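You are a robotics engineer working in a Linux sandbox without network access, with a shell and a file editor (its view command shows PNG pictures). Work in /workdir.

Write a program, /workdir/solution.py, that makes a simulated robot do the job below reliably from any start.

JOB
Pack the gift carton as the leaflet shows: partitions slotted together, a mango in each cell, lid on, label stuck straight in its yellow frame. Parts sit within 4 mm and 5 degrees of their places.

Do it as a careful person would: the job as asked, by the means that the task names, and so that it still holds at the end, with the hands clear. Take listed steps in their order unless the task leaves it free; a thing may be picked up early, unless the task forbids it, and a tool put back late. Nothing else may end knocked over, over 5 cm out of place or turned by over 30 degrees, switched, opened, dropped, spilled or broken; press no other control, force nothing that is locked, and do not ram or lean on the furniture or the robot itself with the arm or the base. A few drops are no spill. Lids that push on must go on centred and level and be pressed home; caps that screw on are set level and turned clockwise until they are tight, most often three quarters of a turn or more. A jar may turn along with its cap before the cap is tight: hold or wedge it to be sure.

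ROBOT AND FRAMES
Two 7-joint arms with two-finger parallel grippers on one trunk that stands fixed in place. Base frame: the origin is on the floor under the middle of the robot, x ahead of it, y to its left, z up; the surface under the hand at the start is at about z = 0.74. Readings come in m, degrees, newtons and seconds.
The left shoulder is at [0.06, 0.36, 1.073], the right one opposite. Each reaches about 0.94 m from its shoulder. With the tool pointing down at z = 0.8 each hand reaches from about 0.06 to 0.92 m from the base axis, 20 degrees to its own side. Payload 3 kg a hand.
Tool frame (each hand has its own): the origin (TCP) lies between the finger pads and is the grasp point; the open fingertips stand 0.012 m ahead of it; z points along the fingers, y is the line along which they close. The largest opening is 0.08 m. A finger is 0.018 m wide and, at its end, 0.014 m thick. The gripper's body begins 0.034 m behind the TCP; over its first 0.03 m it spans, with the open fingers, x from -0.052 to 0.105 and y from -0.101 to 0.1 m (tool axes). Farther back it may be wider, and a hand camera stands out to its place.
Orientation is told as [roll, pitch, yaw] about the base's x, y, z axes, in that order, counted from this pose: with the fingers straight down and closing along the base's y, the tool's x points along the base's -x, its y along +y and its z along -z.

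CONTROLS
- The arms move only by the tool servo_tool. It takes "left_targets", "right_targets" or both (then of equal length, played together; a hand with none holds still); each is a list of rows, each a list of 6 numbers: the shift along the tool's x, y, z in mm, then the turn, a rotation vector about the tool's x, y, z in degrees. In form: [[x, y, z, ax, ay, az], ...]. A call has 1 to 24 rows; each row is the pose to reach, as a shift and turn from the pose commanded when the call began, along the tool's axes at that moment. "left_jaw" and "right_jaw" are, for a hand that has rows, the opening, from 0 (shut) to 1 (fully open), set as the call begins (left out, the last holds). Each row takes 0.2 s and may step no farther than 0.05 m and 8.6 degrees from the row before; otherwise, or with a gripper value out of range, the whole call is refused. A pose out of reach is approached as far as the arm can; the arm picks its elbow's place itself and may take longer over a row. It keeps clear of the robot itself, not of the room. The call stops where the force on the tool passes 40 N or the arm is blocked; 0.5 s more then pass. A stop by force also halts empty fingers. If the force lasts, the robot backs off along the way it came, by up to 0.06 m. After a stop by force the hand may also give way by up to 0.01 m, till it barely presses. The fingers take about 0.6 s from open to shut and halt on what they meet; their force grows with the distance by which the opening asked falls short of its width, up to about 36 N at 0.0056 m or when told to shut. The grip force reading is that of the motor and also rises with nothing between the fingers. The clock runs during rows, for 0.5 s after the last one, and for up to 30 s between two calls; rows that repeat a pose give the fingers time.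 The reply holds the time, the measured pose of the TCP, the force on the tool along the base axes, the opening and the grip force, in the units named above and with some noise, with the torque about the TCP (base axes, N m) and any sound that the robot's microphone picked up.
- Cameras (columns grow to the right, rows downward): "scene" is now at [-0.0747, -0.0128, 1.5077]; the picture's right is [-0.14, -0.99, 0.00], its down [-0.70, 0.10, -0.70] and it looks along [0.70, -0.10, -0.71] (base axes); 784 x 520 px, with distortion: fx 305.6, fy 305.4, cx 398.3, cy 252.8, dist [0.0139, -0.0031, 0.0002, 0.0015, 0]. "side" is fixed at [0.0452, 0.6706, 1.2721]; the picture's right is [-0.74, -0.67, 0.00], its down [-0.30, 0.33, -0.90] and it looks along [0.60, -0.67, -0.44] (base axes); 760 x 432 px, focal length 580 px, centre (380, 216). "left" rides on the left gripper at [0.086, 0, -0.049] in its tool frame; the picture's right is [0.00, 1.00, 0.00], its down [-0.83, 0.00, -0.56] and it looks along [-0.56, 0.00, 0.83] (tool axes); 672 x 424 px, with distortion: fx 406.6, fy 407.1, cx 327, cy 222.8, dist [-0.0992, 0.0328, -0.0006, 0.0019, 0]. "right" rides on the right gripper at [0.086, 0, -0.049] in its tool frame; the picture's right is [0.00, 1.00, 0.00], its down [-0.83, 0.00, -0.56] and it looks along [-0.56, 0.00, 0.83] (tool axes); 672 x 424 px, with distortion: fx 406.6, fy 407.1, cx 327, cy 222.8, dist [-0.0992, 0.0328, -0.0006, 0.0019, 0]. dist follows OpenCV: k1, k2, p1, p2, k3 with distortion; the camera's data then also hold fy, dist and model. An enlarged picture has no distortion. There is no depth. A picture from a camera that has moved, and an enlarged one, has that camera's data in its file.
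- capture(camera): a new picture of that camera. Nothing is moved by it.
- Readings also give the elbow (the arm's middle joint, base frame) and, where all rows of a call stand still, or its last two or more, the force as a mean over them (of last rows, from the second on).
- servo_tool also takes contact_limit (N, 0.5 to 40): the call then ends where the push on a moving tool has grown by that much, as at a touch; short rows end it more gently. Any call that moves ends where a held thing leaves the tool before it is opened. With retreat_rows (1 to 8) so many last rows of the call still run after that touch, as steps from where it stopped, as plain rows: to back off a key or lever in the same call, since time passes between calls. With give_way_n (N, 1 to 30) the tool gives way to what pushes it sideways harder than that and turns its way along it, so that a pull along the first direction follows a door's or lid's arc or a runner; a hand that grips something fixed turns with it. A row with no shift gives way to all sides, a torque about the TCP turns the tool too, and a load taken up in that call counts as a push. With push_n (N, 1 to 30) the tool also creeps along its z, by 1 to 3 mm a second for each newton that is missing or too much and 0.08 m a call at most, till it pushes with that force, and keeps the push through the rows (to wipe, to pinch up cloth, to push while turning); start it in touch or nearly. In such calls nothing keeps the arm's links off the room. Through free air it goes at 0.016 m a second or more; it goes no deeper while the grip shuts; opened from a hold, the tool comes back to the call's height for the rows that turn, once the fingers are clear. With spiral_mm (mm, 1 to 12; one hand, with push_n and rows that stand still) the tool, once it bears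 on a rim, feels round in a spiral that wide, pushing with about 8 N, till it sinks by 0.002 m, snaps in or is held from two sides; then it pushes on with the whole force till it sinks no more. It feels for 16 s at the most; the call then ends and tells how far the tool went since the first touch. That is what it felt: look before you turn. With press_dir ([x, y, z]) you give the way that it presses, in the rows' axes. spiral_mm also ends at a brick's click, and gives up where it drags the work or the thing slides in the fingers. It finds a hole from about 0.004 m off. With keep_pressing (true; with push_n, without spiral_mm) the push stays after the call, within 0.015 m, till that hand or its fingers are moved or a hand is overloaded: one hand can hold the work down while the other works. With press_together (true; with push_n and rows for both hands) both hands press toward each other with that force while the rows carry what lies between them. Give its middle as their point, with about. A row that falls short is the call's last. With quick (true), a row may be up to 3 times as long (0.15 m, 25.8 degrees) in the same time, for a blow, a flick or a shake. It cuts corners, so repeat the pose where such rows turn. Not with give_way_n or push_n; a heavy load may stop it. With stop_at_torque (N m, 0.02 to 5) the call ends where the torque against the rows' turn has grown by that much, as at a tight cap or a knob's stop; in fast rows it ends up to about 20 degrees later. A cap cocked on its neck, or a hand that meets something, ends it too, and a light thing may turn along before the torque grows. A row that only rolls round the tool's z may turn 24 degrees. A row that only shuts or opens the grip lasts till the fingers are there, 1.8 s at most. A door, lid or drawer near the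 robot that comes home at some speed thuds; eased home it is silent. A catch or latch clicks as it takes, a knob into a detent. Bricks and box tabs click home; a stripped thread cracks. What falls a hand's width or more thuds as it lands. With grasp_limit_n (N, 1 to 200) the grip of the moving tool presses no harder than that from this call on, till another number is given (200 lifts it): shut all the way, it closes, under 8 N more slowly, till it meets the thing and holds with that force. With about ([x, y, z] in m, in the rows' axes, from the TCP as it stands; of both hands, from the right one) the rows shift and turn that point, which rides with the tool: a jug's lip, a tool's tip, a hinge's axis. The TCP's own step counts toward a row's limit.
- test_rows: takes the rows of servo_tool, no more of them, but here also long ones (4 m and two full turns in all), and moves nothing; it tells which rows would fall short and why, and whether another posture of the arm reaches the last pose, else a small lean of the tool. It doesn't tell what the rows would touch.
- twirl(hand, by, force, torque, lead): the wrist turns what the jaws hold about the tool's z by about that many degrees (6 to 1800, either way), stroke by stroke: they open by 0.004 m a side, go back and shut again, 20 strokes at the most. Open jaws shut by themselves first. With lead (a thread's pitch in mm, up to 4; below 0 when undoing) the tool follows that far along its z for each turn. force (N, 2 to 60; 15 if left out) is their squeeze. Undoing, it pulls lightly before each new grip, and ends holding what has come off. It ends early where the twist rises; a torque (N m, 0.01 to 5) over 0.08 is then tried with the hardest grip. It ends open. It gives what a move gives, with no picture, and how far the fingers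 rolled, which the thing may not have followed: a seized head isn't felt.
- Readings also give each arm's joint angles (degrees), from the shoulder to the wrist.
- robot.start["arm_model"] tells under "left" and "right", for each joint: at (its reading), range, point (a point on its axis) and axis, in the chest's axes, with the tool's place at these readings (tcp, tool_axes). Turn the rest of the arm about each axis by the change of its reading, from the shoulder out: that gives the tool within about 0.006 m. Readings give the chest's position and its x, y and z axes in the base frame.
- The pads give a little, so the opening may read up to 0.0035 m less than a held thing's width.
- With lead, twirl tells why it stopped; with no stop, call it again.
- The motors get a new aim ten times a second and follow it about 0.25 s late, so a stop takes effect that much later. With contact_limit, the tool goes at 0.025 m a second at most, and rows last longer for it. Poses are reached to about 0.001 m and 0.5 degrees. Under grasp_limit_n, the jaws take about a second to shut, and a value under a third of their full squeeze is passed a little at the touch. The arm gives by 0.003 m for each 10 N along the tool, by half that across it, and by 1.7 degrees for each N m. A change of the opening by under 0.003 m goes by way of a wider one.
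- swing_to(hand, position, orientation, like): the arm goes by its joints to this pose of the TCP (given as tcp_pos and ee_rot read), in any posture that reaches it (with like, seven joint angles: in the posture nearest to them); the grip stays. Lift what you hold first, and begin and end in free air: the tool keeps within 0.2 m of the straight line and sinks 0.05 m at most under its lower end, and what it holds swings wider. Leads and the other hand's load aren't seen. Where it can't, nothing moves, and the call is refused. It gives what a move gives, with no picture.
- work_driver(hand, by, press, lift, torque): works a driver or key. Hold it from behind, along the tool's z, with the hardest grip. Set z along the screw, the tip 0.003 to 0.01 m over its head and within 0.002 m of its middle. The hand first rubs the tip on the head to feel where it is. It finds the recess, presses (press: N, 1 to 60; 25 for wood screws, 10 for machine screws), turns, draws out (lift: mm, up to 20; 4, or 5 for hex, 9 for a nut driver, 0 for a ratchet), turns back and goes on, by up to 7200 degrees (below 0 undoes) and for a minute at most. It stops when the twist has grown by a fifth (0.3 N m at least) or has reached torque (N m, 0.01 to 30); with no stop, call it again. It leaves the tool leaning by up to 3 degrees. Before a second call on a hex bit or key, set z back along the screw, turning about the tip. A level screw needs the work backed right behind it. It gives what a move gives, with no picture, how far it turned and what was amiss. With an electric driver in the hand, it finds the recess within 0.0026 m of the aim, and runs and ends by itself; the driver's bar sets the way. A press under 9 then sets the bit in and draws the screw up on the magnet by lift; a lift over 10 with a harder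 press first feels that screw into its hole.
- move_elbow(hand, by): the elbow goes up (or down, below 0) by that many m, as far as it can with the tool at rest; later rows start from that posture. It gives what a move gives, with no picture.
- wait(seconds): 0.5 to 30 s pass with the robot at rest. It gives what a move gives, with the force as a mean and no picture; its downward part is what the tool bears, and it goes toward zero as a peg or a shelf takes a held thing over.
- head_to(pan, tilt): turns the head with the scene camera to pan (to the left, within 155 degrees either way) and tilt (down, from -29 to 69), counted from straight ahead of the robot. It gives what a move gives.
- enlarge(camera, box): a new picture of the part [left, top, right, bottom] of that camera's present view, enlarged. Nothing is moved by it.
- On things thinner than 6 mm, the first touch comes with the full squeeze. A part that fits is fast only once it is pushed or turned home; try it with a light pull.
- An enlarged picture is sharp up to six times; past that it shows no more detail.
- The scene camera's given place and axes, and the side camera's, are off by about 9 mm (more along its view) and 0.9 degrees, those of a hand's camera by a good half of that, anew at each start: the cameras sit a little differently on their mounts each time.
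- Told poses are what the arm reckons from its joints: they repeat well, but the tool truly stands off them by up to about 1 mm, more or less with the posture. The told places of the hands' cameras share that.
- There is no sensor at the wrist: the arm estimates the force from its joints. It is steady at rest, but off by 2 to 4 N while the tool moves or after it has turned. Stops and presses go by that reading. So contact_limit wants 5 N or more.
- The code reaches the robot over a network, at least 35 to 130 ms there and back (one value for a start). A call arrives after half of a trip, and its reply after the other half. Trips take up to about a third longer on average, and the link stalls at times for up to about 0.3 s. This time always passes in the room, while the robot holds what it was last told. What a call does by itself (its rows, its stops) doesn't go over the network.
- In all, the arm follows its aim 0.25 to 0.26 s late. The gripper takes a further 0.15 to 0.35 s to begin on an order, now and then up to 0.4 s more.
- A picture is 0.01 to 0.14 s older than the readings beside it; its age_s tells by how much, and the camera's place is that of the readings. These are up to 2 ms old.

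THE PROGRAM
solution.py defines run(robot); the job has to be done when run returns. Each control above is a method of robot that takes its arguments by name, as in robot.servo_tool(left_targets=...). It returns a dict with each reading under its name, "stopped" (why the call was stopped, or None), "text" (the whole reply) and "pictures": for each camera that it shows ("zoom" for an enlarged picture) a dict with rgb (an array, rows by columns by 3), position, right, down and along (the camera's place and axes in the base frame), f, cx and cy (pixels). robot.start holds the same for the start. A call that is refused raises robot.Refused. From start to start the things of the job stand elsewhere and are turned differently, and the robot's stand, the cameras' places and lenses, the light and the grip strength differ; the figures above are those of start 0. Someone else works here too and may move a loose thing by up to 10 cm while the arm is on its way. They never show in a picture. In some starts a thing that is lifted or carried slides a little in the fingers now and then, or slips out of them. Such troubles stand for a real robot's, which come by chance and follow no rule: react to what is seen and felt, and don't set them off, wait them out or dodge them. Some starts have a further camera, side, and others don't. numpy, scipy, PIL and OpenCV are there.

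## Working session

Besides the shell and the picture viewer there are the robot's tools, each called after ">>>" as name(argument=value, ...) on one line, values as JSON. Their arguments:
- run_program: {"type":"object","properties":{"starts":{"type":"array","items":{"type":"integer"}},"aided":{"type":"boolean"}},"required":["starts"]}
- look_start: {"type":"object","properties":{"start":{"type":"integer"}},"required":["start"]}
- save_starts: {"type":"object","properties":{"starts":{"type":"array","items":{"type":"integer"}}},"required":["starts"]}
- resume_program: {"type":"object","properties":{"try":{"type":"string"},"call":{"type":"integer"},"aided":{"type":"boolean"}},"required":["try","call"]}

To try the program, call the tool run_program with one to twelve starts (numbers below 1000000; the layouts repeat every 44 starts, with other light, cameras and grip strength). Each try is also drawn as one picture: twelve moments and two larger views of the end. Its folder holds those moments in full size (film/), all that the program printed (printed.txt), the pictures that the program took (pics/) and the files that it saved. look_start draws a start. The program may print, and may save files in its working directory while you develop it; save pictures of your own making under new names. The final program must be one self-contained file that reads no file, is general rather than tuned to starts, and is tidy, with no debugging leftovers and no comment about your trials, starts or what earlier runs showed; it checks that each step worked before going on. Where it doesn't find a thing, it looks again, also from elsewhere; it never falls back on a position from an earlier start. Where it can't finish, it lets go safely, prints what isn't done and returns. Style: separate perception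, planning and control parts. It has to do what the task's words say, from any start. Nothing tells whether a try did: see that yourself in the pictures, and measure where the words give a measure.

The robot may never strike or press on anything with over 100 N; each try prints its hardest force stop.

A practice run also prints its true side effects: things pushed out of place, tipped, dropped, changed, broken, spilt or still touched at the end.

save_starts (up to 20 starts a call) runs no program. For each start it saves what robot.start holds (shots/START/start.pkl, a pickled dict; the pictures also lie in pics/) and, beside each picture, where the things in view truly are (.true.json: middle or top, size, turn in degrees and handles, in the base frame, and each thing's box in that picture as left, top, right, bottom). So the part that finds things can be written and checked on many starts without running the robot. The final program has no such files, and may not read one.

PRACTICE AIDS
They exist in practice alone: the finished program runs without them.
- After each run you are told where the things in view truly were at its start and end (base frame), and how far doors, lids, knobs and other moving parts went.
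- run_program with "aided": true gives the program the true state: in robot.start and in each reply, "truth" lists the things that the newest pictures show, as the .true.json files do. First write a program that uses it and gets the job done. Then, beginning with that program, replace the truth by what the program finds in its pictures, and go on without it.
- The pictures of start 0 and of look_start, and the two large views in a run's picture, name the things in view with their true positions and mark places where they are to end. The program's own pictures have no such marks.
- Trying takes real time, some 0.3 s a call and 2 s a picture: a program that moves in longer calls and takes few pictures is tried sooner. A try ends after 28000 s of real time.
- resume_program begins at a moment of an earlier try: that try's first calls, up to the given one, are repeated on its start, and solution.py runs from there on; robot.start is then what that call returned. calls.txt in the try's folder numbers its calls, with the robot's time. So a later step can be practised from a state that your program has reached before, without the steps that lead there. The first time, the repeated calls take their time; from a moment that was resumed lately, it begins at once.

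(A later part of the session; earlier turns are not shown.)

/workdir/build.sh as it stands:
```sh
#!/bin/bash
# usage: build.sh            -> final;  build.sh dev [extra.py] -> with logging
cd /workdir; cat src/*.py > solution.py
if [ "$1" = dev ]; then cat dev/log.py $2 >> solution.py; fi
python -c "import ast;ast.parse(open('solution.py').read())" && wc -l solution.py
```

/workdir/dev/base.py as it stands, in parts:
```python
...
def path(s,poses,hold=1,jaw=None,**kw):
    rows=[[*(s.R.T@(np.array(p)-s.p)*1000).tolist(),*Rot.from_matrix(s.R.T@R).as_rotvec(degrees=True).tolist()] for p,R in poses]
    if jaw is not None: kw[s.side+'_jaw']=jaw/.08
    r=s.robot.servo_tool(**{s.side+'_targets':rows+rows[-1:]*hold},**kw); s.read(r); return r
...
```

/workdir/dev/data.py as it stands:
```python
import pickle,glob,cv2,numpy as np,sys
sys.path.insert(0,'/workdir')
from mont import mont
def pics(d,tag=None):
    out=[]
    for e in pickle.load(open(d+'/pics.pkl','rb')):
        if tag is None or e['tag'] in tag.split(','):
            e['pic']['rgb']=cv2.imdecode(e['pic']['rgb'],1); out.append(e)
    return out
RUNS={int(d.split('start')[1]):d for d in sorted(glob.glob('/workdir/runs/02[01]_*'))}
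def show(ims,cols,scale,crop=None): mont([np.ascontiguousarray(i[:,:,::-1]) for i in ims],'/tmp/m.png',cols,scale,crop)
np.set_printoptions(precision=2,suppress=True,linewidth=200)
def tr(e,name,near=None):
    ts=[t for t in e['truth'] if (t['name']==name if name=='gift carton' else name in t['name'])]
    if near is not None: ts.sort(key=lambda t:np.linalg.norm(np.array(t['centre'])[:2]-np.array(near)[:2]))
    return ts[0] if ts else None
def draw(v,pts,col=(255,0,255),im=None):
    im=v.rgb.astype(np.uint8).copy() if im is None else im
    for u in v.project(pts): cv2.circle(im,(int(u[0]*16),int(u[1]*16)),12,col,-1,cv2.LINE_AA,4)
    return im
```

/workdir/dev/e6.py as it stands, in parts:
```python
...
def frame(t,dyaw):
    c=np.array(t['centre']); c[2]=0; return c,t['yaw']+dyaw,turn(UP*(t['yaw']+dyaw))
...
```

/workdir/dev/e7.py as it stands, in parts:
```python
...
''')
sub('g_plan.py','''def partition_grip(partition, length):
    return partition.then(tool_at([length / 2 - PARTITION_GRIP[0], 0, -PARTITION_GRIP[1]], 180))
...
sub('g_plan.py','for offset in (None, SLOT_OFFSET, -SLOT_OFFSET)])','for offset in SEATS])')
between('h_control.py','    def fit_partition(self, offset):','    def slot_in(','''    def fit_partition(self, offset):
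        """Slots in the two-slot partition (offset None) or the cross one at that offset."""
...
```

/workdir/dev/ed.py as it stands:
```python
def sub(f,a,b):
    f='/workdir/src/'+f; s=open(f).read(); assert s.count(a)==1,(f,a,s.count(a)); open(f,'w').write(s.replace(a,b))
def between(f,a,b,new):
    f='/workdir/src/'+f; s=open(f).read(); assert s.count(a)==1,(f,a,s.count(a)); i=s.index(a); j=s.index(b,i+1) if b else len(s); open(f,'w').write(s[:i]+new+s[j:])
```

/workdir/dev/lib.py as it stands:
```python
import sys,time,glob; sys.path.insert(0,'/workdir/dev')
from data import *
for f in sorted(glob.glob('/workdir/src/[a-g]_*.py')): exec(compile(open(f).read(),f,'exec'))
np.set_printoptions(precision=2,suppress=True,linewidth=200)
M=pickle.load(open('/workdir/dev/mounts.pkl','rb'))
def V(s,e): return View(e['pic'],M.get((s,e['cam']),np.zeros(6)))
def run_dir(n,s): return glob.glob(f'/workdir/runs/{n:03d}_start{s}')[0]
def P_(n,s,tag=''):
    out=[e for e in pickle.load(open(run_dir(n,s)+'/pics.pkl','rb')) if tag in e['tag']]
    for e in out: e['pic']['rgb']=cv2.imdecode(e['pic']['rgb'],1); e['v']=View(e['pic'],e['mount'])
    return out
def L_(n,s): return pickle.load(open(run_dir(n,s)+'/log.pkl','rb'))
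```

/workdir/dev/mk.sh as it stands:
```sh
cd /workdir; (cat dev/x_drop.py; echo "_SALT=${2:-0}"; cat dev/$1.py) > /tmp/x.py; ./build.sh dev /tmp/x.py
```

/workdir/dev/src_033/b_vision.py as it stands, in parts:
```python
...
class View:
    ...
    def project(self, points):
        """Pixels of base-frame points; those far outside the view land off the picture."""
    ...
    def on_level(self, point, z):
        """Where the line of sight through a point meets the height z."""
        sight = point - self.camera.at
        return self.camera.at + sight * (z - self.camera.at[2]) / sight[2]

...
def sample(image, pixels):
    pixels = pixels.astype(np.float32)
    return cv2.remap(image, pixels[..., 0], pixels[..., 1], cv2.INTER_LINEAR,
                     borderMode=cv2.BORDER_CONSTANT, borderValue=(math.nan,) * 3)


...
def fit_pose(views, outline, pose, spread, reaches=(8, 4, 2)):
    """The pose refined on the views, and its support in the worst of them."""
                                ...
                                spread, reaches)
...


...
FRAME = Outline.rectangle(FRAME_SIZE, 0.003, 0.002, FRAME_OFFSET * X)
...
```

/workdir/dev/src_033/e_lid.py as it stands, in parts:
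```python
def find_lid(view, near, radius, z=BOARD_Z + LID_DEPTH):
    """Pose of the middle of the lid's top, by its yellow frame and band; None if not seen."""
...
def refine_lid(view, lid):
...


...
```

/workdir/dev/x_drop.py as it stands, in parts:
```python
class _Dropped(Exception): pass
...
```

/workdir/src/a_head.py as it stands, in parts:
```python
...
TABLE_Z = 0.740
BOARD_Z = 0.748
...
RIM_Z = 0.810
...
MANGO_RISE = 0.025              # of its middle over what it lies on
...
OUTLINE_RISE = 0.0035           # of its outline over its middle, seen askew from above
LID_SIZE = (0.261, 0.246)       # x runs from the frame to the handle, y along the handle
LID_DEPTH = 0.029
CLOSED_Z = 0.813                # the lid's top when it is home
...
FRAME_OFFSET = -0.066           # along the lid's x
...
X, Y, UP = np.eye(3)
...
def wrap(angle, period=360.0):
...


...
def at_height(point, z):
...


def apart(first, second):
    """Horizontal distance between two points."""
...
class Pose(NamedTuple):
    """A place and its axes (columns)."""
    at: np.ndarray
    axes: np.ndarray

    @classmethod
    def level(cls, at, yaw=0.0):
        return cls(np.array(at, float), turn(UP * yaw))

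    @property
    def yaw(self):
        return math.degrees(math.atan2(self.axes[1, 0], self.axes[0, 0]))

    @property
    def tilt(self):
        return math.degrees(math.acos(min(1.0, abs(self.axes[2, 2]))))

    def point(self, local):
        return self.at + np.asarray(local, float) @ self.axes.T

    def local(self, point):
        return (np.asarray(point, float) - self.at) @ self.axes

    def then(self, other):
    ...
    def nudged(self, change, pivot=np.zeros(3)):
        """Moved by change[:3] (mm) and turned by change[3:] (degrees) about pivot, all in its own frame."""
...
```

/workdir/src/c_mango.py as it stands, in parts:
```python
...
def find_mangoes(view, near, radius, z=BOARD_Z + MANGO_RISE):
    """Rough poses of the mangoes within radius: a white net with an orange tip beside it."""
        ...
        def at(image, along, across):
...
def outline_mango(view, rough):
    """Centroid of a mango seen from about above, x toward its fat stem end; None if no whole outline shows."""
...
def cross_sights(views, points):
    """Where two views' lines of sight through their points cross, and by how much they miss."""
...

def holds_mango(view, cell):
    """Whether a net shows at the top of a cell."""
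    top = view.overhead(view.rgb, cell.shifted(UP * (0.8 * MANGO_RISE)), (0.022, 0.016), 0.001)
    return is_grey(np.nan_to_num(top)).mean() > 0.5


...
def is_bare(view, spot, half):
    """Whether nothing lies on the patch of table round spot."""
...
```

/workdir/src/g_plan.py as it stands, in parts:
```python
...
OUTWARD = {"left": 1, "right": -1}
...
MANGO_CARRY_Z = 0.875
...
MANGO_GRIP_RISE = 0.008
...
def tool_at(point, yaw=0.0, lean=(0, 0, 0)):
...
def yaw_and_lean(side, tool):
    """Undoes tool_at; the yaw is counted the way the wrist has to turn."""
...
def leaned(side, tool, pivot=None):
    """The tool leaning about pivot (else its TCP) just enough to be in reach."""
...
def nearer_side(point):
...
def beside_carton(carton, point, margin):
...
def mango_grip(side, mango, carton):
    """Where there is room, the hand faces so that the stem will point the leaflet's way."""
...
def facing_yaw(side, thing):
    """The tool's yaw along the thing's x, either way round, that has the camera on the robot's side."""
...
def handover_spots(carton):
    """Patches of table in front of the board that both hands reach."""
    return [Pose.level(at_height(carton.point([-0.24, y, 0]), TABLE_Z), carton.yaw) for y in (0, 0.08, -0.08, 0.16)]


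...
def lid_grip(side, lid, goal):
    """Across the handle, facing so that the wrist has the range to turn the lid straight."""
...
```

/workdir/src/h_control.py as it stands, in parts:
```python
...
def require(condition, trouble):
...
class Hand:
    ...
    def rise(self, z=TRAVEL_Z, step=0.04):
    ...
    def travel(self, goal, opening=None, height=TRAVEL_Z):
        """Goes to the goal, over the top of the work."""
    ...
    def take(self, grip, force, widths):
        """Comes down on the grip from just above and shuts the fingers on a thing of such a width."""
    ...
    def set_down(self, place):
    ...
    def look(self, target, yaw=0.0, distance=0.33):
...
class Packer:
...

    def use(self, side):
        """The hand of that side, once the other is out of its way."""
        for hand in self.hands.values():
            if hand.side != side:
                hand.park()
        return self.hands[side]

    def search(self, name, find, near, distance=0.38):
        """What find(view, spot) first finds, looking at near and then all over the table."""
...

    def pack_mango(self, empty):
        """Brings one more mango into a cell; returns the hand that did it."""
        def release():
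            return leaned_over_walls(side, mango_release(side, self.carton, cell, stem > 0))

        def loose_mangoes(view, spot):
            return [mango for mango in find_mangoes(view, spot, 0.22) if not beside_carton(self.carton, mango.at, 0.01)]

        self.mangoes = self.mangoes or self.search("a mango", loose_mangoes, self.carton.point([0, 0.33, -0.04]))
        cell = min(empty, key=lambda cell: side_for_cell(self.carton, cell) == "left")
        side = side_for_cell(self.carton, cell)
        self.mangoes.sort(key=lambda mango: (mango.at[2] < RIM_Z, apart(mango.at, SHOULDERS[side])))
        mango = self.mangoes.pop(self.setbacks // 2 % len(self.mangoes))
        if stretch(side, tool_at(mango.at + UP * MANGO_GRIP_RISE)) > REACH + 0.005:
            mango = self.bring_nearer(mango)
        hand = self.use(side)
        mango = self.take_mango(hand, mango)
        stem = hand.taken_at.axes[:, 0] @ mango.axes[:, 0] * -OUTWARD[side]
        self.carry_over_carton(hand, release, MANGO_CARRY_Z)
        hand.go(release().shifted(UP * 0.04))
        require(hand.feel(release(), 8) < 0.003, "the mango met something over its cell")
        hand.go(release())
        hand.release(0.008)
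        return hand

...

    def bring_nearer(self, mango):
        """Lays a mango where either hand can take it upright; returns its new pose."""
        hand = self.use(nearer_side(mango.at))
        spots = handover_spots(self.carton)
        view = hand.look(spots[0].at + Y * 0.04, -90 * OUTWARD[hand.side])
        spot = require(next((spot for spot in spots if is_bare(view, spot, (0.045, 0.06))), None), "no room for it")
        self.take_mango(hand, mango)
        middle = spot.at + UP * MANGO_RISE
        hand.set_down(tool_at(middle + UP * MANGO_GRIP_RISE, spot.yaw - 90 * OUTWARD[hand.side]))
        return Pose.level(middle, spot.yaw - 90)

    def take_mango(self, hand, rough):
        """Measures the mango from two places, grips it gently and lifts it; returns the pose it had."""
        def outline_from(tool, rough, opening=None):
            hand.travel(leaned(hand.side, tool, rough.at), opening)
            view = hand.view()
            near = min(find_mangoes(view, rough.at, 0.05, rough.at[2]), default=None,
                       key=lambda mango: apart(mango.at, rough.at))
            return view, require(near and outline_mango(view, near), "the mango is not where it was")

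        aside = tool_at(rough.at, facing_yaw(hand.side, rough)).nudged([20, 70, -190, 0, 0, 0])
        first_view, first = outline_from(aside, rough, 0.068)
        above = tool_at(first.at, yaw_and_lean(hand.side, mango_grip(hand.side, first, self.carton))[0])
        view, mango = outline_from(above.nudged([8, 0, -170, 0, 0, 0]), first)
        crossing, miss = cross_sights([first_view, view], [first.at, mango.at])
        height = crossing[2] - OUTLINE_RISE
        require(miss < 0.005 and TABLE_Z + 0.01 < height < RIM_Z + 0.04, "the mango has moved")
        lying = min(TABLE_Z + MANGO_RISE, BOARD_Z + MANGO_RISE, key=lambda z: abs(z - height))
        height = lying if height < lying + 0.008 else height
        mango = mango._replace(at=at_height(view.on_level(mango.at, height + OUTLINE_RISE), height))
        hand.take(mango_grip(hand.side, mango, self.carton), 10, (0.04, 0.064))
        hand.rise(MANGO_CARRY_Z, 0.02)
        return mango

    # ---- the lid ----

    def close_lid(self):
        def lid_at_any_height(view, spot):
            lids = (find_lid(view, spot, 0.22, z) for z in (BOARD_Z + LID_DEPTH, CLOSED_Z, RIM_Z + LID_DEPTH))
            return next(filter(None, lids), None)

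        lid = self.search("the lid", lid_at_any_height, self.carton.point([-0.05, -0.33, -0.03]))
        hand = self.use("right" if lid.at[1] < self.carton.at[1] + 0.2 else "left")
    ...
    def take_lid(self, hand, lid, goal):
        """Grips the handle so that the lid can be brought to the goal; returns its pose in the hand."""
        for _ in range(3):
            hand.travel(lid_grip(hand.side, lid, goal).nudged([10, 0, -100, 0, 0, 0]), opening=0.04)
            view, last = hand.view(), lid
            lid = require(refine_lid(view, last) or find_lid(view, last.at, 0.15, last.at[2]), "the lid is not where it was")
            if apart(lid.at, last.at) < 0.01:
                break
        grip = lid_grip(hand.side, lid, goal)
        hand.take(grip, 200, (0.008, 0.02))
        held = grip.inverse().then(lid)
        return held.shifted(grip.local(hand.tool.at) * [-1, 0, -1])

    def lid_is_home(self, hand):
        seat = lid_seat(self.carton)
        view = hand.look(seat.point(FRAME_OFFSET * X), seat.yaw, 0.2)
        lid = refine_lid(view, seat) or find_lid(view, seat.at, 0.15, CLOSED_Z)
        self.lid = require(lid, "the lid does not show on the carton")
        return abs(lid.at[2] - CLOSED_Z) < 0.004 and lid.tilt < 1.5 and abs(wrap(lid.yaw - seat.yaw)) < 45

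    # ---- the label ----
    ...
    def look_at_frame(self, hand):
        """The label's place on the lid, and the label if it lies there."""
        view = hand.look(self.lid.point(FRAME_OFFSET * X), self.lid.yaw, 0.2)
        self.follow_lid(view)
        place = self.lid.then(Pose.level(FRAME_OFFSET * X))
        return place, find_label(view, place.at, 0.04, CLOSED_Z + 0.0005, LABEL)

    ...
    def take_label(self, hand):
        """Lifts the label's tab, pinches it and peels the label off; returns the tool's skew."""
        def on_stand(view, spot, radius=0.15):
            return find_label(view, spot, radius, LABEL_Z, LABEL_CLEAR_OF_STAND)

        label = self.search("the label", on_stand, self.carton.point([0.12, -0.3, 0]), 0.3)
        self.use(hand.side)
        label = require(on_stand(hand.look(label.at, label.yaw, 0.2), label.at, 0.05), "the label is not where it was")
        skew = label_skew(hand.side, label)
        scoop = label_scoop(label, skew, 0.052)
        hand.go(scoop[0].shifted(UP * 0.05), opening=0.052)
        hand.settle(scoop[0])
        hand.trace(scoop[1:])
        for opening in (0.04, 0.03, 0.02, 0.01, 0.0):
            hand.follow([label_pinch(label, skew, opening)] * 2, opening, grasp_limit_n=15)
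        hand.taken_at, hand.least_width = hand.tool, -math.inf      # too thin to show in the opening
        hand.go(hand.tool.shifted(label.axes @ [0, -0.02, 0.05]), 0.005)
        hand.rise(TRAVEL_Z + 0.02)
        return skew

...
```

```bash
cd /workdir/dev; cat > /tmp/e.py <<'E'
import sys; sys.path.insert(0,'/workdir/dev')
from ed import *
sub('g_plan.py','for y in (0, 0.08, -0.08, 0.16)]','for y in (0, 0.08, -0.08)]')
sub('c_mango.py','''def holds_mango(''','''def place_mango(views, outlines):
    """The mango's pose from its outlines in two views, the second from above; None if they disagree."""
    crossing, miss = cross_sights(views, [outline.at for outline in outlines])
    height = crossing[2] - OUTLINE_RISE
    if miss > 0.005 or not TABLE_Z + 0.01 < height < RIM_Z + 0.04:
        return None
    lying = min(TABLE_Z + MANGO_RISE, BOARD_Z + MANGO_RISE, key=lambda z: abs(z - height))
    height = lying if height < lying + 0.008 else height
    askew, above = outlines
    return Pose.level(at_height(views[1].on_level(above.at, height + OUTLINE_RISE), height),
                      above.yaw + wrap(askew.yaw - above.yaw, 180) / 2)


def holds_mango(''')
between('h_control.py','    def bring_nearer(','    # ---- the lid ----','''    def bring_nearer(self, mango):
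        """Lays a mango where either hand can take it upright; returns the pose of the one that then lies there."""
        hand = self.use(nearer_side(mango.at))
        spots = handover_spots(self.carton)
        view = hand.look(spots[0].at + Y * 0.04, -90 * OUTWARD[hand.side])
        spot = next((spot for spot in spots if is_bare(view, spot, (0.045, 0.06))), None)
        if not spot:
            return require(self.loose_mangoes(view, spots[0].at, 0.14), "there is no room to lay it down")[0]
        self.take_mango(hand, mango)
        middle = spot.at + UP * MANGO_RISE
        hand.set_down(tool_at(middle + UP * MANGO_GRIP_RISE, spot.yaw - 90 * OUTWARD[hand.side]))
        return Pose.level(middle, spot.yaw - 90)

    def take_mango(self, hand, rough):
        """Measures the mango from two places, grips it gently and lifts it; returns the pose it had."""
        def outline_from(rough, yaw, back):
            tool = tool_at(rough.at, yaw).nudged([*back, 0, 0, 0]).then(Pose.level(Y * self.sidestep))
            hand.travel(leaned(hand.side, tool, rough.at), opening=0.068)
            view = hand.view()
            near = min(find_mangoes(view, rough.at, 0.05, rough.at[2]), default=None,
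                       key=lambda mango: apart(mango.at, rough.at))
            return view, require(near and outline_mango(view, near), "the mango is not where it was")

        first_view, first = outline_from(rough, facing_yaw(hand.side, rough), (20, 70, -190))
        yaw, _ = yaw_and_lean(hand.side, mango_grip(hand.side, first, self.carton))
        second_view, second = outline_from(first, yaw, (8, 0, -170))
        mango = require(place_mango([first_view, second_view], [first, second]), "the mango has moved")
        hand.take(mango_grip(hand.side, mango, self.carton), 10, (0.04, 0.064))
        hand.rise(MANGO_CARRY_Z, 0.02)
        return mango

''')
sub('h_control.py','''        def loose_mangoes(view, spot):
            return [mango for mango in find_mangoes(view, spot, 0.22) if not beside_carton(self.carton, mango.at, 0.01)]

        self.mangoes = self.mangoes or self.search("a mango", loose_mangoes, self.carton.point([0, 0.33, -0.04]))
''','''        self.mangoes = self.mangoes or self.search("a mango", self.loose_mangoes, self.carton.point([0, 0.33, -0.04]))
''')
sub('h_control.py','''    def pack_mango(self, empty):''','''    def loose_mangoes(self, view, spot, radius=0.22):
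        return [mango for mango in find_mangoes(view, spot, radius) if not beside_carton(self.carton, mango.at, 0.01)]

    def pack_mango(self, empty):''')
sub('h_control.py','''    def use(self, side):''','''    @property
    def sidestep(self):
        """After a setback, close looks are taken from a little aside, out of a glare or a shadow."""
        return (0.0, 0.04, -0.04)[self.setbacks % 3]

    def use(self, side):''')
sub('h_control.py','''        view = hand.look(seat.point(FRAME_OFFSET * X), seat.yaw, 0.2)
        lid = refine_lid(view, seat) or find_lid(view, seat.at, 0.15, CLOSED_Z)
        self.lid = require(lid, "the lid does not show on the carton")
        return abs(lid.at[2] - CLOSED_Z) < 0.004 and lid.tilt < 1.5 and abs(wrap(lid.yaw - seat.yaw)) < 45
''','''        view = hand.look(seat.point([FRAME_OFFSET, self.sidestep, 0]), seat.yaw, 0.2)
        lid = self.lid = refine_lid(view, seat) or find_lid(view, seat.at, 0.15, CLOSED_Z)
        return lid and abs(lid.at[2] - CLOSED_Z) < 0.004 and lid.tilt < 1.5 and abs(wrap(lid.yaw - seat.yaw)) < 45
''')
sub('h_control.py','''lid_grip(hand.side, lid, goal).nudged([10, 0, -100, 0, 0, 0]), opening=0.04)''','''lid_grip(hand.side, lid, goal).nudged([10 + 500 * self.sidestep, 0, -100, 0, 0, 0]), opening=0.04)''')
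sub('h_control.py','''        view = hand.look(self.lid.point(FRAME_OFFSET * X), self.lid.yaw, 0.2)''','''        view = hand.look(self.lid.point([FRAME_OFFSET, self.sidestep, 0]), self.lid.yaw, 0.2)''')
sub('h_control.py','''        label = require(on_stand(hand.look(label.at, label.yaw, 0.2), label.at, 0.05), "the label is not where it was")
''','''        view = hand.look(label.point(Y * self.sidestep / 2), label.yaw, 0.2)
        label = require(on_stand(view, label.at, 0.05), "the label is not where it was")
''')
E
python /tmp/e.py; cat > /tmp/a.py <<'E'
import sys; sys.path.insert(0,'/workdir/dev')
from lib import *
for s in (51,53,56,60,63,76):
    for e in P_(40,s,'close_lid'):
        t=tr(e,'lid')
        if not t: continue
        f=lambda l: l and f"{(l.at*1000).round()} y{l.yaw:.0f} t{l.tilt:.0f}"
        if 'search' in e['tag']:
            print(s,e['call'],'search',(np.array(t['centre'])*1000).round(),t['yaw'],t['tilt'],[f(find_lid(e['v'],np.array(t['centre']),0.22,z)) for z in (BOARD_Z + LID_DEPTH, CLOSED_Z, RIM_Z + LID_DEPTH)])
        if e['call']>300 and s==53 or e['call']>312 and s==60: break
E
python /tmp/a.py
```

```text
51 270 search [ 565. -349.  773.] 180.0 2 ['[ 564. -350.  777.] y-90 t2', '[ 564. -218.  779.] y90 t2', None]
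51 287 search [ 659. -102.  826.] -112.0 12 [None, '[ 657. -105.  827.] y-23 t8', '[ 657. -105.  827.] y-23 t8']
51 289 search [ 659. -102.  826.] -112.0 12 [None, None, None]
51 291 search [ 659. -102.  826.] -112.0 12 [None, None, '[ 658. -104.  829.] y-22 t12']
53 266 search [ 536. -399.  774.] -112.0 0 ['[ 535. -399.  776.] y-22 t0', '[ 412. -350.  777.] y158 t0', None]
53 283 search [ 601. -221.  811.] -101.0 15 [None, None, '[ 600. -222.  813.] y-12 t15']
53 289 search [ 601. -221.  811.] -101.0 15 [None, None, '[ 600. -221.  813.] y-12 t15']
53 295 search [ 601. -221.  811.] -101.0 15 [None, None, '[ 600. -221.  813.] y-12 t15']
53 301 search [ 601. -221.  811.] -101.0 15 [None, None, '[ 600. -221.  813.] y-12 t15']
56 279 search [ 582. -379.  773.] 57.0 2 ['[ 581. -378.  775.] y147 t2', '[ 581. -378.  775.] y147 t2', None]
56 296 search [ 626. -308.  774.] -89.0 0 ['[ 625. -308.  776.] y1 t0', '[ 625. -308.  776.] y1 t0', None]
56 312 search [ 618. -309.  774.] -90.0 0 ['[ 617. -308.  776.] y0 t0', '[ 617. -308.  776.] y0 t0', None]
60 286 search [ 648. -332.  774.] 111.0 0 ['[ 648. -331.  777.] y-159 t0', '[ 648. -332.  777.] y-159 t0', None]
60 305 search [701.  -9. 823.] -89.0 6 [None, None, None]
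60 307 search [701.  -9. 823.] -89.0 6 [None, None, None]
60 309 search [701.  -9. 823.] -89.0 6 [None, '[702.  -9. 826.] y1 t6', '[570. -11. 840.] y-179 t6']
60 315 search [701.  -9. 823.] -89.0 6 [None, None, None]
63 275 search [ 555. -313.  774.] -158.0 0 ['[ 554. -311.  777.] y-68 t0', None, None]
63 298 search [645.  -8. 810.] -90.0 0 [None, None, None]
63 300 search [645.  -8. 810.] -90.0 0 [None, None, None]
63 302 search [645.  -8. 810.] -90.0 0 ['[644.  -6. 813.] y0 t0', '[644.  -6. 813.] y0 t0', '[644.  -6. 813.] y-0 t0']
76 300 search [ 601. -436.  774.] 109.0 0 ['[ 601. -437.  776.] y-161 t0', '[ 600. -437.  777.] y-161 t0', None]
76 323 search [645. -64. 823.] -91.0 6 [None, None, None]
76 325 search [645. -64. 823.] -91.0 6 [None, None, None]
76 327 search [645. -64. 823.] -91.0 6 [None, '[657. -57. 816.] y-3 t5', '[642. -67. 827.] y-1 t6']
76 329 search [645. -64. 823.] -91.0 6 [None, '[645. -65. 825.] y-1 t6', '[645. -65. 825.] y-1 t6']
```

```bash
cd /workdir/dev; cat > /tmp/e.py <<'E'
import sys; sys.path.insert(0,'/workdir/dev')
from ed import *
between('e_lid.py','    both = [frame','def refine_lid(','''    lid, support = fit_pose([view], FRAME, frame.then(Pose.level(-FRAME_OFFSET * X)), (10, 10, 15, 4, 4, 5), (6, 3, 2))
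    both = [lid, lid.nudged([0, 0, 0, 0, 0, 180], FRAME_OFFSET * X)]
    band = [[0.008 - LID_SIZE[0] / 2, y, 0] for y in np.linspace(-0.11, 0.11, 45) if abs(y) > 0.06]
    lights = [sample(view.red, view.project(lid.point([band]))) for lid in both]
    if score < 0.3 or support < 0.8 or any(np.isnan(light).all() for light in lights):
        return None
    lights = [np.nanmedian(light) for light in lights]
    return both[np.argmax(lights)] if max(lights) > 1.5 * min(lights) else None


''')
E
python /tmp/e.py; python /tmp/a.py; cat > /tmp/c.py <<'E'
import sys; sys.path.insert(0,'/workdir/dev')
from lib import *
for s in (24,26,27,29,30,45,46,47,48):
    out=[]
    for e in P_(33,s,'close_lid'):
        t=tr(e,'lid')
        if 'search' in e['tag'] or 'take_lid' in e['tag'] or 'is_home' in e['tag']:
            l=find_lid(e['v'],np.array(t['centre']),0.2,t['centre'][2]+0.003)
            out.append(l and f"{((l.at-t['centre'])*1000).round().astype(int)}{wrap(l.yaw-t['yaw']-90):.0f}")
    print(s,*out)
E
python /tmp/c.py
```

```text
51 270 search [ 565. -349.  773.] 180.0 2 ['[ 564. -350.  776.] y-90 t2', '[ 564. -350.  777.] y-90 t2', None]
51 287 search [ 659. -102.  826.] -112.0 12 [None, '[ 658. -104.  828.] y-23 t9', '[ 658. -105.  828.] y-22 t9']
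51 289 search [ 659. -102.  826.] -112.0 12 [None, None, None]
51 291 search [ 659. -102.  826.] -112.0 12 [None, None, '[ 658. -104.  829.] y-22 t12']
53 266 search [ 536. -399.  774.] -112.0 0 ['[ 535. -399.  776.] y-22 t0', '[ 535. -399.  776.] y-22 t1', None]
53 283 search [ 601. -221.  811.] -101.0 15 [None, None, '[ 600. -221.  813.] y-12 t15']
53 289 search [ 601. -221.  811.] -101.0 15 [None, None, '[ 600. -221.  813.] y-12 t15']
53 295 search [ 601. -221.  811.] -101.0 15 [None, None, '[ 600. -221.  813.] y-12 t15']
53 301 search [ 601. -221.  811.] -101.0 15 [None, None, '[ 600. -221.  813.] y-12 t15']
56 279 search [ 582. -379.  773.] 57.0 2 ['[ 581. -378.  775.] y147 t2', '[ 581. -378.  776.] y147 t2', None]
56 296 search [ 626. -308.  774.] -89.0 0 ['[ 625. -308.  776.] y1 t0', '[ 625. -308.  776.] y1 t0', None]
56 312 search [ 618. -309.  774.] -90.0 0 ['[ 617. -308.  776.] y0 t0', '[ 617. -308.  776.] y0 t0', None]
60 286 search [ 648. -332.  774.] 111.0 0 ['[ 648. -331.  777.] y-159 t0', '[ 648. -332.  778.] y-159 t0', None]
60 305 search [701.  -9. 823.] -89.0 6 [None, None, None]
60 307 search [701.  -9. 823.] -89.0 6 [None, None, None]
60 309 search [701.  -9. 823.] -89.0 6 [None, '[702.  -9. 826.] y1 t6', '[701.  -9. 826.] y1 t6']
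60 315 search [701.  -9. 823.] -89.0 6 [None, None, None]
63 275 search [ 555. -313.  774.] -158.0 0 ['[ 554. -311.  777.] y-68 t0', None, None]
63 298 search [645.  -8. 810.] -90.0 0 [None, None, None]
63 300 search [645.  -8. 810.] -90.0 0 [None, None, None]
63 302 search [645.  -8. 810.] -90.0 0 [None, '[644.  -6. 813.] y0 t0', '[644.  -6. 813.] y-0 t0']
76 300 search [ 601. -436.  774.] 109.0 0 ['[ 601. -437.  776.] y-161 t0', '[ 600. -437.  777.] y-161 t0', None]
76 323 search [645. -64. 823.] -91.0 6 [None, None, None]
76 325 search [645. -64. 823.] -91.0 6 [None, None, None]
76 327 search [645. -64. 823.] -91.0 6 [None, '[657. -57. 816.] y-3 t5', '[642. -67. 826.] y-1 t6']
76 329 search [645. -64. 823.] -91.0 6 [None, '[645. -65. 825.] y-1 t6', '[645. -65. 825.] y-1 t6']
24 [-1  0  3]-1 [-1  0  4]-1 [0 0 4]-0
26 [0 1 1]0 [0 1 2]0 [0 2 3]0
27 [-1 -2  3]-0 [ 0 -2  3]-0 [ 0 -1  3]0 [ 0 -1  3]-0
29 [0 0 3]-0 [1 0 3]-0 [0 1 3]0
30 [ 0 -2  3]-0 [ 0 -1  3]-0 [ 1 -2  3]-0
45 [1 1 3]-0 [-2  1  3]-0 [0 2 2]0
46 [0 0 1]-0 [-1  1  3]-0 [-1  1  2]0
47 [-3 -1  4]1 [-2  1  4]1 [-2  0  4]1
48 [-1  0  3]0 [-1  0  3]0 [-1 -1  2]0
```

```bash
cd /workdir; bash dev/mk.sh x_mango 0
```

```text
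1921 solution.py
```

>>> run_program(starts=[53,60,67,70,57,65,72,80], aided=true)

```text
start 53: the program ran to its end; ended at 501 s after 318 calls; force stops 0; side effects: none; picture: runs/041_start53/film.png
truly, at the start (base frame, m): two-slot partition middle [0.645, 0.105, 0.774], turned 0.0 degrees; one-slot partition middle [0.645, 0.14, 0.774], turned 0.0 degrees; one-slot partition middle [0.645, 0.175, 0.774], turned 0.0 degrees; gift mango middle [0.535, 0.245, 0.773], turned 2.0 degrees; gift mango middle [0.536, 0.344, 0.773], turned 175.0 degrees; gift mango middle [0.65, 0.252, 0.772], turned -4.0 degrees; gift mango middle [0.653, 0.335, 0.773], turned 1.0 degrees; gift mango middle [0.771, 0.255, 0.773], turned -178.0 degrees; gift mango middle [0.77, 0.336, 0.773], turned -4.0 degrees; carton lid middle [0.536, -0.399, 0.774], turned -112.0 degrees; class label middle [0.797, -0.36, 0.808], turned -90.0 degrees; gift carton middle [0.645, -0.06, 0.779], turned -90.0 degrees; gift carton board middle [0.645, -0.06, 0.774], turned -90.0 degrees; gift carton leaflet middle [0.947, -0.074, 0.873], turned -90.0 degrees; folded orange t-shirt middle [0.643, 0.558, 0.769], turned -89.0 degrees; folded orange t-shirt middle [0.637, 0.563, 0.75], turned -91.0 degrees
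truly, at the end (base frame, m): two-slot partition middle [0.643, -0.059, 0.778], turned 0.0 degrees; one-slot partition middle [0.685, -0.06, 0.778], turned -90.0 degrees; one-slot partition middle [0.601, -0.06, 0.778], turned -90.0 degrees; gift mango middle [0.646, -0.003, 0.777], turned -80.0 degrees; gift mango middle [0.562, 0.0, 0.777], turned -90.0 degrees; gift mango middle [0.726, -0.118, 0.776], turned -90.0 degrees; gift mango middle [0.727, -0.003, 0.777], turned -93.0 degrees; gift mango middle [0.56, -0.118, 0.776], turned -90.0 degrees; gift mango middle [0.645, -0.115, 0.777], turned -94.0 degrees; carton lid middle [0.643, -0.06, 0.81], turned -90.0 degrees; class label middle [0.797, -0.36, 0.808], turned -90.0 degrees; gift carton middle [0.644, -0.06, 0.779], turned -90.0 degrees; gift carton board middle [0.645, -0.06, 0.774], turned -90.0 degrees; folded orange t-shirt middle [0.643, 0.558, 0.769], turned -89.0 degrees; folded orange t-shirt middle [0.637, 0.563, 0.75], turned -91.0 degrees; gift carton leaflet middle [0.947, -0.074, 0.873], turned -90.0 degrees
mango drop T2.8 at call 97
mangoes: dropped by test
mango drop T1.2 at call 156
mangoes: dropped by test
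mango drop T2.4 at call 211
mangoes: dropped by test
lid drop T5.7 at call 283
lid: dropped by test
lid True

start 60: the program ran to its end; ended at 650 s after 407 calls; force stops 0; side effects: none; picture: runs/041_start60/film.png
truly, at the start (base frame, m): two-slot partition middle [0.695, 0.155, 0.774], turned 0.0 degrees; one-slot partition middle [0.695, 0.19, 0.774], turned 0.0 degrees; one-slot partition middle [0.695, 0.225, 0.774], turned 0.0 degrees; gift mango middle [0.585, 0.295, 0.773], turned 2.0 degrees; gift mango middle [0.586, 0.394, 0.773], turned 175.0 degrees; gift mango middle [0.487, 0.152, 0.767], turned 173.0 degrees; gift mango middle [0.703, 0.385, 0.773], turned 1.0 degrees; gift mango middle [0.821, 0.305, 0.773], turned -178.0 degrees; gift mango middle [0.82, 0.386, 0.773], turned -4.0 degrees; carton lid middle [0.648, -0.332, 0.774], turned 111.0 degrees; class label middle [0.847, -0.31, 0.808], turned -90.0 degrees; gift carton middle [0.695, -0.01, 0.779], turned -90.0 degrees; gift carton board middle [0.695, -0.01, 0.774], turned -90.0 degrees; folded orange t-shirt middle [0.693, 0.608, 0.769], turned -89.0 degrees; folded orange t-shirt middle [0.687, 0.613, 0.75], turned -91.0 degrees
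truly, at the end (base frame, m): two-slot partition middle [0.693, -0.008, 0.778], turned 180.0 degrees; one-slot partition middle [0.734, -0.008, 0.778], turned -90.0 degrees; one-slot partition middle [0.651, -0.008, 0.778], turned -90.0 degrees; gift mango middle [0.774, -0.064, 0.779], turned -85.0 degrees; gift mango middle [0.775, 0.048, 0.777], turned -92.0 degrees; gift mango middle [0.609, 0.051, 0.778], turned -88.0 degrees; gift mango middle [0.608, -0.064, 0.777], turned -94.0 degrees; gift mango middle [0.693, 0.051, 0.777], turned -92.0 degrees; gift mango middle [0.693, -0.07, 0.777], turned -94.0 degrees; carton lid middle [0.693, -0.006, 0.81], turned -90.0 degrees; class label middle [0.847, -0.31, 0.808], turned -90.0 degrees; gift carton middle [0.693, -0.007, 0.779], turned -90.0 degrees; gift carton board middle [0.695, -0.01, 0.774], turned -90.0 degrees; gift carton leaflet middle [0.985, -0.01, 0.873], turned -90.0 degrees; folded orange t-shirt middle [0.693, 0.608, 0.769], turned -89.0 degrees; folded orange t-shirt middle [0.687, 0.613, 0.75], turned -91.0 degrees
None: it slipped out of the fingers
stray [669. -35. 786.] -178 tilt 95 pitch 15
grab left 0.045 0.068 0.052
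mango drop T2.9 at call 142
mangoes: dropped by test
mango drop T1.1 at call 207
mangoes: dropped by test
mango drop T4.7 at call 262
mangoes: dropped by test
mangoes: it slipped out of the fingers
lid drop T4.8 at call 346
lid: dropped by test
lid: it slipped out of the fingers
lid True

start 67: the program ran to its end; ended at 733 s after 446 calls; force stops 0; side effects: none; picture: runs/041_start67/film.png
truly, at the start (base frame, m): two-slot partition middle [0.695, 0.055, 0.774], turned 0.0 degrees; one-slot partition middle [0.695, 0.09, 0.774], turned 0.0 degrees; one-slot partition middle [0.695, 0.125, 0.774], turned 0.0 degrees; gift mango middle [0.585, 0.195, 0.773], turned 2.0 degrees; gift mango middle [0.586, 0.294, 0.773], turned 175.0 degrees; gift mango middle [0.483, -0.029, 0.765], turned -69.0 degrees; gift mango middle [0.703, 0.285, 0.773], turned 1.0 degrees; gift mango middle [0.821, 0.204, 0.773], turned -178.0 degrees; gift mango middle [0.82, 0.285, 0.773], turned -4.0 degrees; carton lid middle [0.611, -0.441, 0.774], turned 130.0 degrees; class label middle [0.847, -0.41, 0.808], turned -90.0 degrees; gift carton middle [0.695, -0.11, 0.779], turned -90.0 degrees; gift carton board middle [0.695, -0.11, 0.774], turned -90.0 degrees; folded orange t-shirt middle [0.694, 0.507, 0.769], turned -89.0 degrees; folded orange t-shirt middle [0.688, 0.513, 0.75], turned -91.0 degrees
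truly, at the end (base frame, m): two-slot partition middle [0.693, -0.108, 0.778], turned 0.0 degrees; one-slot partition middle [0.735, -0.108, 0.778], turned 90.0 degrees; one-slot partition middle [0.651, -0.108, 0.778], turned 90.0 degrees; gift mango middle [0.775, -0.16, 0.776], turned -103.0 degrees; gift mango middle [0.775, -0.052, 0.777], turned -88.0 degrees; gift mango middle [0.61, -0.052, 0.777], turned -92.0 degrees; gift mango middle [0.609, -0.166, 0.776], turned -87.0 degrees; gift mango middle [0.692, -0.166, 0.777], turned -91.0 degrees; gift mango middle [0.694, -0.041, 0.776], turned -75.0 degrees; carton lid middle [0.692, -0.108, 0.81], turned -90.0 degrees; class label middle [0.847, -0.41, 0.808], turned -90.0 degrees; gift carton middle [0.693, -0.109, 0.779], turned -90.0 degrees; gift carton board middle [0.695, -0.11, 0.774], turned -90.0 degrees; folded orange t-shirt middle [0.694, 0.507, 0.769], turned -89.0 degrees; folded orange t-shirt middle [0.688, 0.513, 0.75], turned -91.0 degrees; gift carton leaflet middle [0.996, -0.113, 0.873], turned -91.0 degrees
-0.0415: it slipped out of the fingers
stray [686. 151. 761.] -180 tilt 110 pitch -1
grab left 0.045 0.065 0.049
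mango drop T3.5 at call 184
mangoes: dropped by test
mango drop T2.5 at call 251
mangoes: dropped by test
mango drop T3.7 at call 312
mangoes: dropped by test
lid drop T2.0 at call 405
lid: dropped by test
lid True

start 70: the program ran to its end; ended at 595 s after 358 calls; force stops 0; side effects: none; picture: runs/041_start70/film.png
truly, at the start (base frame, m): two-slot partition middle [0.695, 0.105, 0.774], turned 0.0 degrees; one-slot partition middle [0.695, 0.14, 0.774], turned 0.0 degrees; one-slot partition middle [0.695, 0.175, 0.774], turned 0.0 degrees; gift mango middle [0.585, 0.245, 0.773], turned 2.0 degrees; gift mango middle [0.586, 0.344, 0.773], turned 175.0 degrees; gift mango middle [0.7, 0.252, 0.772], turned -4.0 degrees; gift mango middle [0.703, 0.335, 0.773], turned 1.0 degrees; gift mango middle [0.821, 0.254, 0.773], turned -178.0 degrees; gift mango middle [0.82, 0.335, 0.773], turned -4.0 degrees; carton lid middle [0.568, -0.407, 0.774], turned -128.0 degrees; class label middle [0.847, -0.36, 0.808], turned -90.0 degrees; gift carton middle [0.695, -0.06, 0.779], turned -90.0 degrees; gift carton board middle [0.695, -0.06, 0.774], turned -90.0 degrees; gift carton leaflet middle [0.992, -0.047, 0.873], turned -92.0 degrees
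truly, at the end (base frame, m): two-slot partition middle [0.696, -0.058, 0.778], turned 0.0 degrees; one-slot partition middle [0.737, -0.059, 0.778], turned -90.0 degrees; one-slot partition middle [0.654, -0.059, 0.778], turned -90.0 degrees; gift mango middle [0.777, -0.118, 0.777], turned -87.0 degrees; gift mango middle [0.784, 0.004, 0.777], turned -96.0 degrees; gift mango middle [0.696, 0.001, 0.776], turned -90.0 degrees; gift mango middle [0.613, -0.001, 0.777], turned -91.0 degrees; gift mango middle [0.695, -0.117, 0.777], turned -90.0 degrees; gift mango middle [0.613, -0.116, 0.777], turned -91.0 degrees; carton lid middle [0.694, -0.059, 0.81], turned -90.0 degrees; class label middle [0.847, -0.36, 0.808], turned -90.0 degrees; gift carton middle [0.695, -0.059, 0.779], turned -90.0 degrees; gift carton board middle [0.695, -0.06, 0.774], turned -90.0 degrees; folded orange t-shirt middle [0.694, 0.557, 0.769], turned -89.0 degrees; gift carton leaflet middle [0.992, -0.047, 0.873], turned -92.0 degrees; folded orange t-shirt middle [0.688, 0.563, 0.75], turned -91.0 degrees
mango drop T1.4 at call 97
mangoes: dropped by test
mango drop T4.0 at call 155
mangoes: dropped by test
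mango drop T4.1 at call 218
mangoes: dropped by test
lid drop T6.9 at call 325
lid: dropped by test
lid True

start 57: the program ran to its end; ended at 664 s after 402 calls; force stops 1, the hardest at 40 N; side effects: none; picture: runs/041_start57/film.png
truly, at the start (base frame, m): two-slot partition middle [0.645, 0.105, 0.774], turned 0.0 degrees; one-slot partition middle [0.645, 0.14, 0.774], turned 0.0 degrees; one-slot partition middle [0.645, 0.175, 0.774], turned 0.0 degrees; gift mango middle [0.535, 0.245, 0.773], turned 2.0 degrees; gift mango middle [0.536, 0.344, 0.773], turned 175.0 degrees; gift mango middle [0.65, 0.252, 0.772], turned -4.0 degrees; gift mango middle [0.653, 0.335, 0.773], turned 1.0 degrees; gift mango middle [0.771, 0.255, 0.773], turned -178.0 degrees; gift mango middle [0.77, 0.336, 0.773], turned -4.0 degrees; carton lid middle [0.533, -0.363, 0.774], turned -78.0 degrees; class label middle [0.797, -0.36, 0.808], turned -90.0 degrees; gift carton middle [0.645, -0.06, 0.779], turned -90.0 degrees; gift carton board middle [0.645, -0.06, 0.774], turned -90.0 degrees; folded orange t-shirt middle [0.643, 0.558, 0.769], turned -89.0 degrees; folded orange t-shirt middle [0.637, 0.563, 0.75], turned -91.0 degrees; gift carton leaflet middle [0.943, -0.087, 0.873], turned -91.0 degrees
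truly, at the end (base frame, m): two-slot partition middle [0.498, 0.153, 0.785], turned 0.0 degrees; one-slot partition middle [0.538, 0.154, 0.79], turned -90.0 degrees; one-slot partition middle [0.456, 0.154, 0.78], turned -90.0 degrees; gift mango middle [0.571, 0.085, 0.794], turned -77.0 degrees; gift mango middle [0.568, 0.213, 0.792], turned -84.0 degrees; gift mango middle [0.481, 0.214, 0.785], turned -84.0 degrees; gift mango middle [0.929, 0.392, 0.763], turned -174.0 degrees; gift mango middle [0.405, 0.09, 0.774], turned -100.0 degrees; gift mango middle [0.484, 0.102, 0.783], turned -87.0 degrees; carton lid middle [0.476, -0.411, 0.773], turned -57.0 degrees; class label middle [0.797, -0.36, 0.808], turned -90.0 degrees; folded orange t-shirt middle [0.643, 0.558, 0.769], turned -89.0 degrees; folded orange t-shirt middle [0.637, 0.563, 0.75], turned -91.0 degrees; gift carton middle [0.498, 0.153, 0.786], turned -90.0 degrees
mango drop T2.3 at call 97
mangoes: dropped by test
mango drop T2.4 at call 164
mangoes: dropped by test
mangoes: the carton does not show where it was
mangoes: the carton does not show where it was
mango drop T3.7 at call 241
mangoes: dropped by test
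mangoes: the mango met something over its cell
mangoes: the mango met something over its cell
mangoes: the carton does not show where it was
putting it back: the left arm was stopped: stopped in row 6 (left hand): the force on the tool passed its limit at 40 N (the readings are from after the stop); the commanded pose is now the measured one
mangoes: the carton does not show where it was
mangoes: the carton does not show where it was
mangoes: the carton does not show where it was
mangoes: the carton does not show where it was

start 65: the program ran to its end; ended at 578 s after 346 calls; force stops 0; side effects: none; picture: runs/041_start65/film.png
truly, at the start (base frame, m): two-slot partition middle [0.695, 0.105, 0.774], turned 0.0 degrees; one-slot partition middle [0.695, 0.14, 0.774], turned 0.0 degrees; one-slot partition middle [0.695, 0.175, 0.774], turned 0.0 degrees; gift mango middle [0.585, 0.245, 0.773], turned 2.0 degrees; gift mango middle [0.586, 0.344, 0.773], turned 175.0 degrees; gift mango middle [0.7, 0.252, 0.772], turned -4.0 degrees; gift mango middle [0.703, 0.335, 0.773], turned 1.0 degrees; gift mango middle [0.821, 0.254, 0.773], turned -178.0 degrees; gift mango middle [0.82, 0.335, 0.773], turned -4.0 degrees; carton lid middle [0.567, -0.373, 0.774], turned -131.0 degrees; class label middle [0.847, -0.36, 0.808], turned -90.0 degrees; gift carton middle [0.695, -0.06, 0.779], turned -90.0 degrees; gift carton board middle [0.695, -0.06, 0.774], turned -90.0 degrees; gift carton leaflet middle [0.985, -0.06, 0.873], turned -90.0 degrees; folded orange t-shirt middle [0.694, 0.557, 0.769], turned -89.0 degrees
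truly, at the end (base frame, m): two-slot partition middle [0.696, -0.058, 0.778], turned 0.0 degrees; one-slot partition middle [0.737, -0.058, 0.778], turned -90.0 degrees; one-slot partition middle [0.654, -0.057, 0.778], turned -90.0 degrees; gift mango middle [0.777, -0.116, 0.777], turned -87.0 degrees; gift mango middle [0.612, 0.001, 0.777], turned -91.0 degrees; gift mango middle [0.781, 0.004, 0.776], turned -90.0 degrees; gift mango middle [0.696, 0.0, 0.777], turned -91.0 degrees; gift mango middle [0.699, -0.12, 0.776], turned -99.0 degrees; gift mango middle [0.614, -0.117, 0.777], turned -91.0 degrees; carton lid middle [0.695, -0.057, 0.81], turned -90.0 degrees; class label middle [0.847, -0.36, 0.808], turned -90.0 degrees; gift carton middle [0.695, -0.058, 0.779], turned -90.0 degrees; gift carton board middle [0.695, -0.06, 0.774], turned -90.0 degrees; folded orange t-shirt middle [0.694, 0.557, 0.769], turned -89.0 degrees; gift carton leaflet middle [0.985, -0.06, 0.873], turned -90.0 degrees; folded orange t-shirt middle [0.688, 0.563, 0.75], turned -91.0 degrees
mango drop T5.4 at call 97
mangoes: dropped by test
mango drop T0.8 at call 162
mangoes: dropped by test
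mango drop T2.7 at call 224
mangoes: dropped by test
lid drop T6.1 at call 311
lid: dropped by test
lid True

start 72: the program ran to its end; ended at 697 s after 429 calls; force stops 0; side effects: none; picture: runs/041_start72/film.png
truly, at the start (base frame, m): two-slot partition middle [0.645, 0.055, 0.774], turned 0.0 degrees; one-slot partition middle [0.645, 0.09, 0.774], turned 0.0 degrees; one-slot partition middle [0.645, 0.125, 0.774], turned 0.0 degrees; gift mango middle [0.535, 0.195, 0.773], turned 2.0 degrees; gift mango middle [0.536, 0.294, 0.773], turned 175.0 degrees; gift mango middle [0.65, 0.202, 0.772], turned -4.0 degrees; gift mango middle [0.653, 0.285, 0.773], turned 1.0 degrees; gift mango middle [0.771, 0.204, 0.773], turned -178.0 degrees; gift mango middle [0.77, 0.285, 0.773], turned -4.0 degrees; carton lid middle [0.574, -0.428, 0.774], turned 61.0 degrees; class label middle [0.797, -0.41, 0.808], turned -90.0 degrees; gift carton middle [0.645, -0.11, 0.779], turned -90.0 degrees; gift carton board middle [0.645, -0.11, 0.774], turned -90.0 degrees; gift carton leaflet middle [0.944, -0.105, 0.873], turned -91.0 degrees; folded orange t-shirt middle [0.644, 0.507, 0.769], turned -89.0 degrees; folded orange t-shirt middle [0.638, 0.513, 0.75], turned -91.0 degrees
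truly, at the end (base frame, m): two-slot partition middle [0.645, -0.112, 0.778], turned 1.0 degrees; one-slot partition middle [0.687, -0.111, 0.778], turned -89.0 degrees; one-slot partition middle [0.603, -0.112, 0.778], turned -89.0 degrees; gift mango middle [0.643, -0.053, 0.776], turned -82.0 degrees; gift mango middle [0.563, -0.17, 0.776], turned -91.0 degrees; gift mango middle [0.498, 0.021, 0.776], turned 69.0 degrees; gift mango middle [0.728, -0.166, 0.777], turned -90.0 degrees; gift mango middle [0.727, -0.052, 0.777], turned -89.0 degrees; gift mango middle [0.646, -0.168, 0.777], turned -88.0 degrees; carton lid middle [0.574, -0.428, 0.774], turned 61.0 degrees; class label middle [0.797, -0.41, 0.808], turned -90.0 degrees; folded orange t-shirt middle [0.644, 0.507, 0.769], turned -89.0 degrees; folded orange t-shirt middle [0.638, 0.513, 0.75], turned -91.0 degrees
mango drop T1.5 at call 97
mangoes: dropped by test
mangoes: the fingers met something on their way down
mangoes: the fingers met something on their way down
mango drop T2.4 at call 155
mangoes: the fingers met something on their way down
mangoes: dropped by test
mango drop T4.4 at call 210
mangoes: dropped by test
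mangoes: the fingers met something on their way down
mangoes: the fingers met something on their way down
mangoes: the fingers met something on their way down
mangoes: the fingers met something on their way down
mangoes: the fingers met something on their way down
mangoes: the fingers met something on their way down

start 80: the program ran to its end; ended at 211 s after 136 calls; force stops 0; side effects: none; picture: runs/041_start80/film.png
truly, at the start (base frame, m): two-slot partition middle [0.645, 0.205, 0.774], turned 0.0 degrees; one-slot partition middle [0.645, 0.24, 0.774], turned 0.0 degrees; one-slot partition middle [0.645, 0.275, 0.774], turned 0.0 degrees; gift mango middle [0.535, 0.345, 0.773], turned 2.0 degrees; gift mango middle [0.536, 0.444, 0.773], turned 175.0 degrees; gift mango middle [0.65, 0.352, 0.772], turned -4.0 degrees; gift mango middle [0.653, 0.435, 0.773], turned 1.0 degrees; gift mango middle [0.771, 0.354, 0.773], turned -178.0 degrees; gift mango middle [0.77, 0.435, 0.773], turned -4.0 degrees; carton lid middle [0.631, -0.346, 0.774], turned -87.0 degrees; class label middle [0.797, -0.26, 0.808], turned -90.0 degrees; gift carton middle [0.645, 0.04, 0.779], turned -90.0 degrees; folded orange t-shirt middle [0.644, 0.657, 0.769], turned -89.0 degrees; gift carton board middle [0.645, 0.04, 0.774], turned -90.0 degrees; folded orange t-shirt middle [0.638, 0.663, 0.75], turned -91.0 degrees
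truly, at the end (base frame, m): two-slot partition middle [0.562, -0.123, 0.778], turned -5.0 degrees; one-slot partition middle [0.603, -0.127, 0.778], turned -95.0 degrees; one-slot partition middle [0.648, 0.274, 0.774], turned 0.0 degrees; gift mango middle [0.535, 0.345, 0.773], turned 2.0 degrees; gift mango middle [0.536, 0.444, 0.773], turned 175.0 degrees; gift mango middle [0.65, 0.352, 0.772], turned -4.0 degrees; gift mango middle [0.653, 0.435, 0.773], turned 1.0 degrees; gift mango middle [0.771, 0.354, 0.773], turned -178.0 degrees; gift mango middle [0.77, 0.435, 0.773], turned -4.0 degrees; carton lid middle [0.626, -0.375, 0.774], turned -91.0 degrees; class label middle [0.797, -0.26, 0.808], turned -90.0 degrees; folded orange t-shirt middle [0.644, 0.657, 0.769], turned -89.0 degrees; folded orange t-shirt middle [0.638, 0.663, 0.75], turned -91.0 degrees
-0.0415: the carton does not show where it was
-0.0415: the carton does not show where it was
-0.0415: the carton does not show where it was
-0.0415: the carton does not show where it was
-0.0415: the carton does not show where it was
-0.0415: the carton does not show where it was
```

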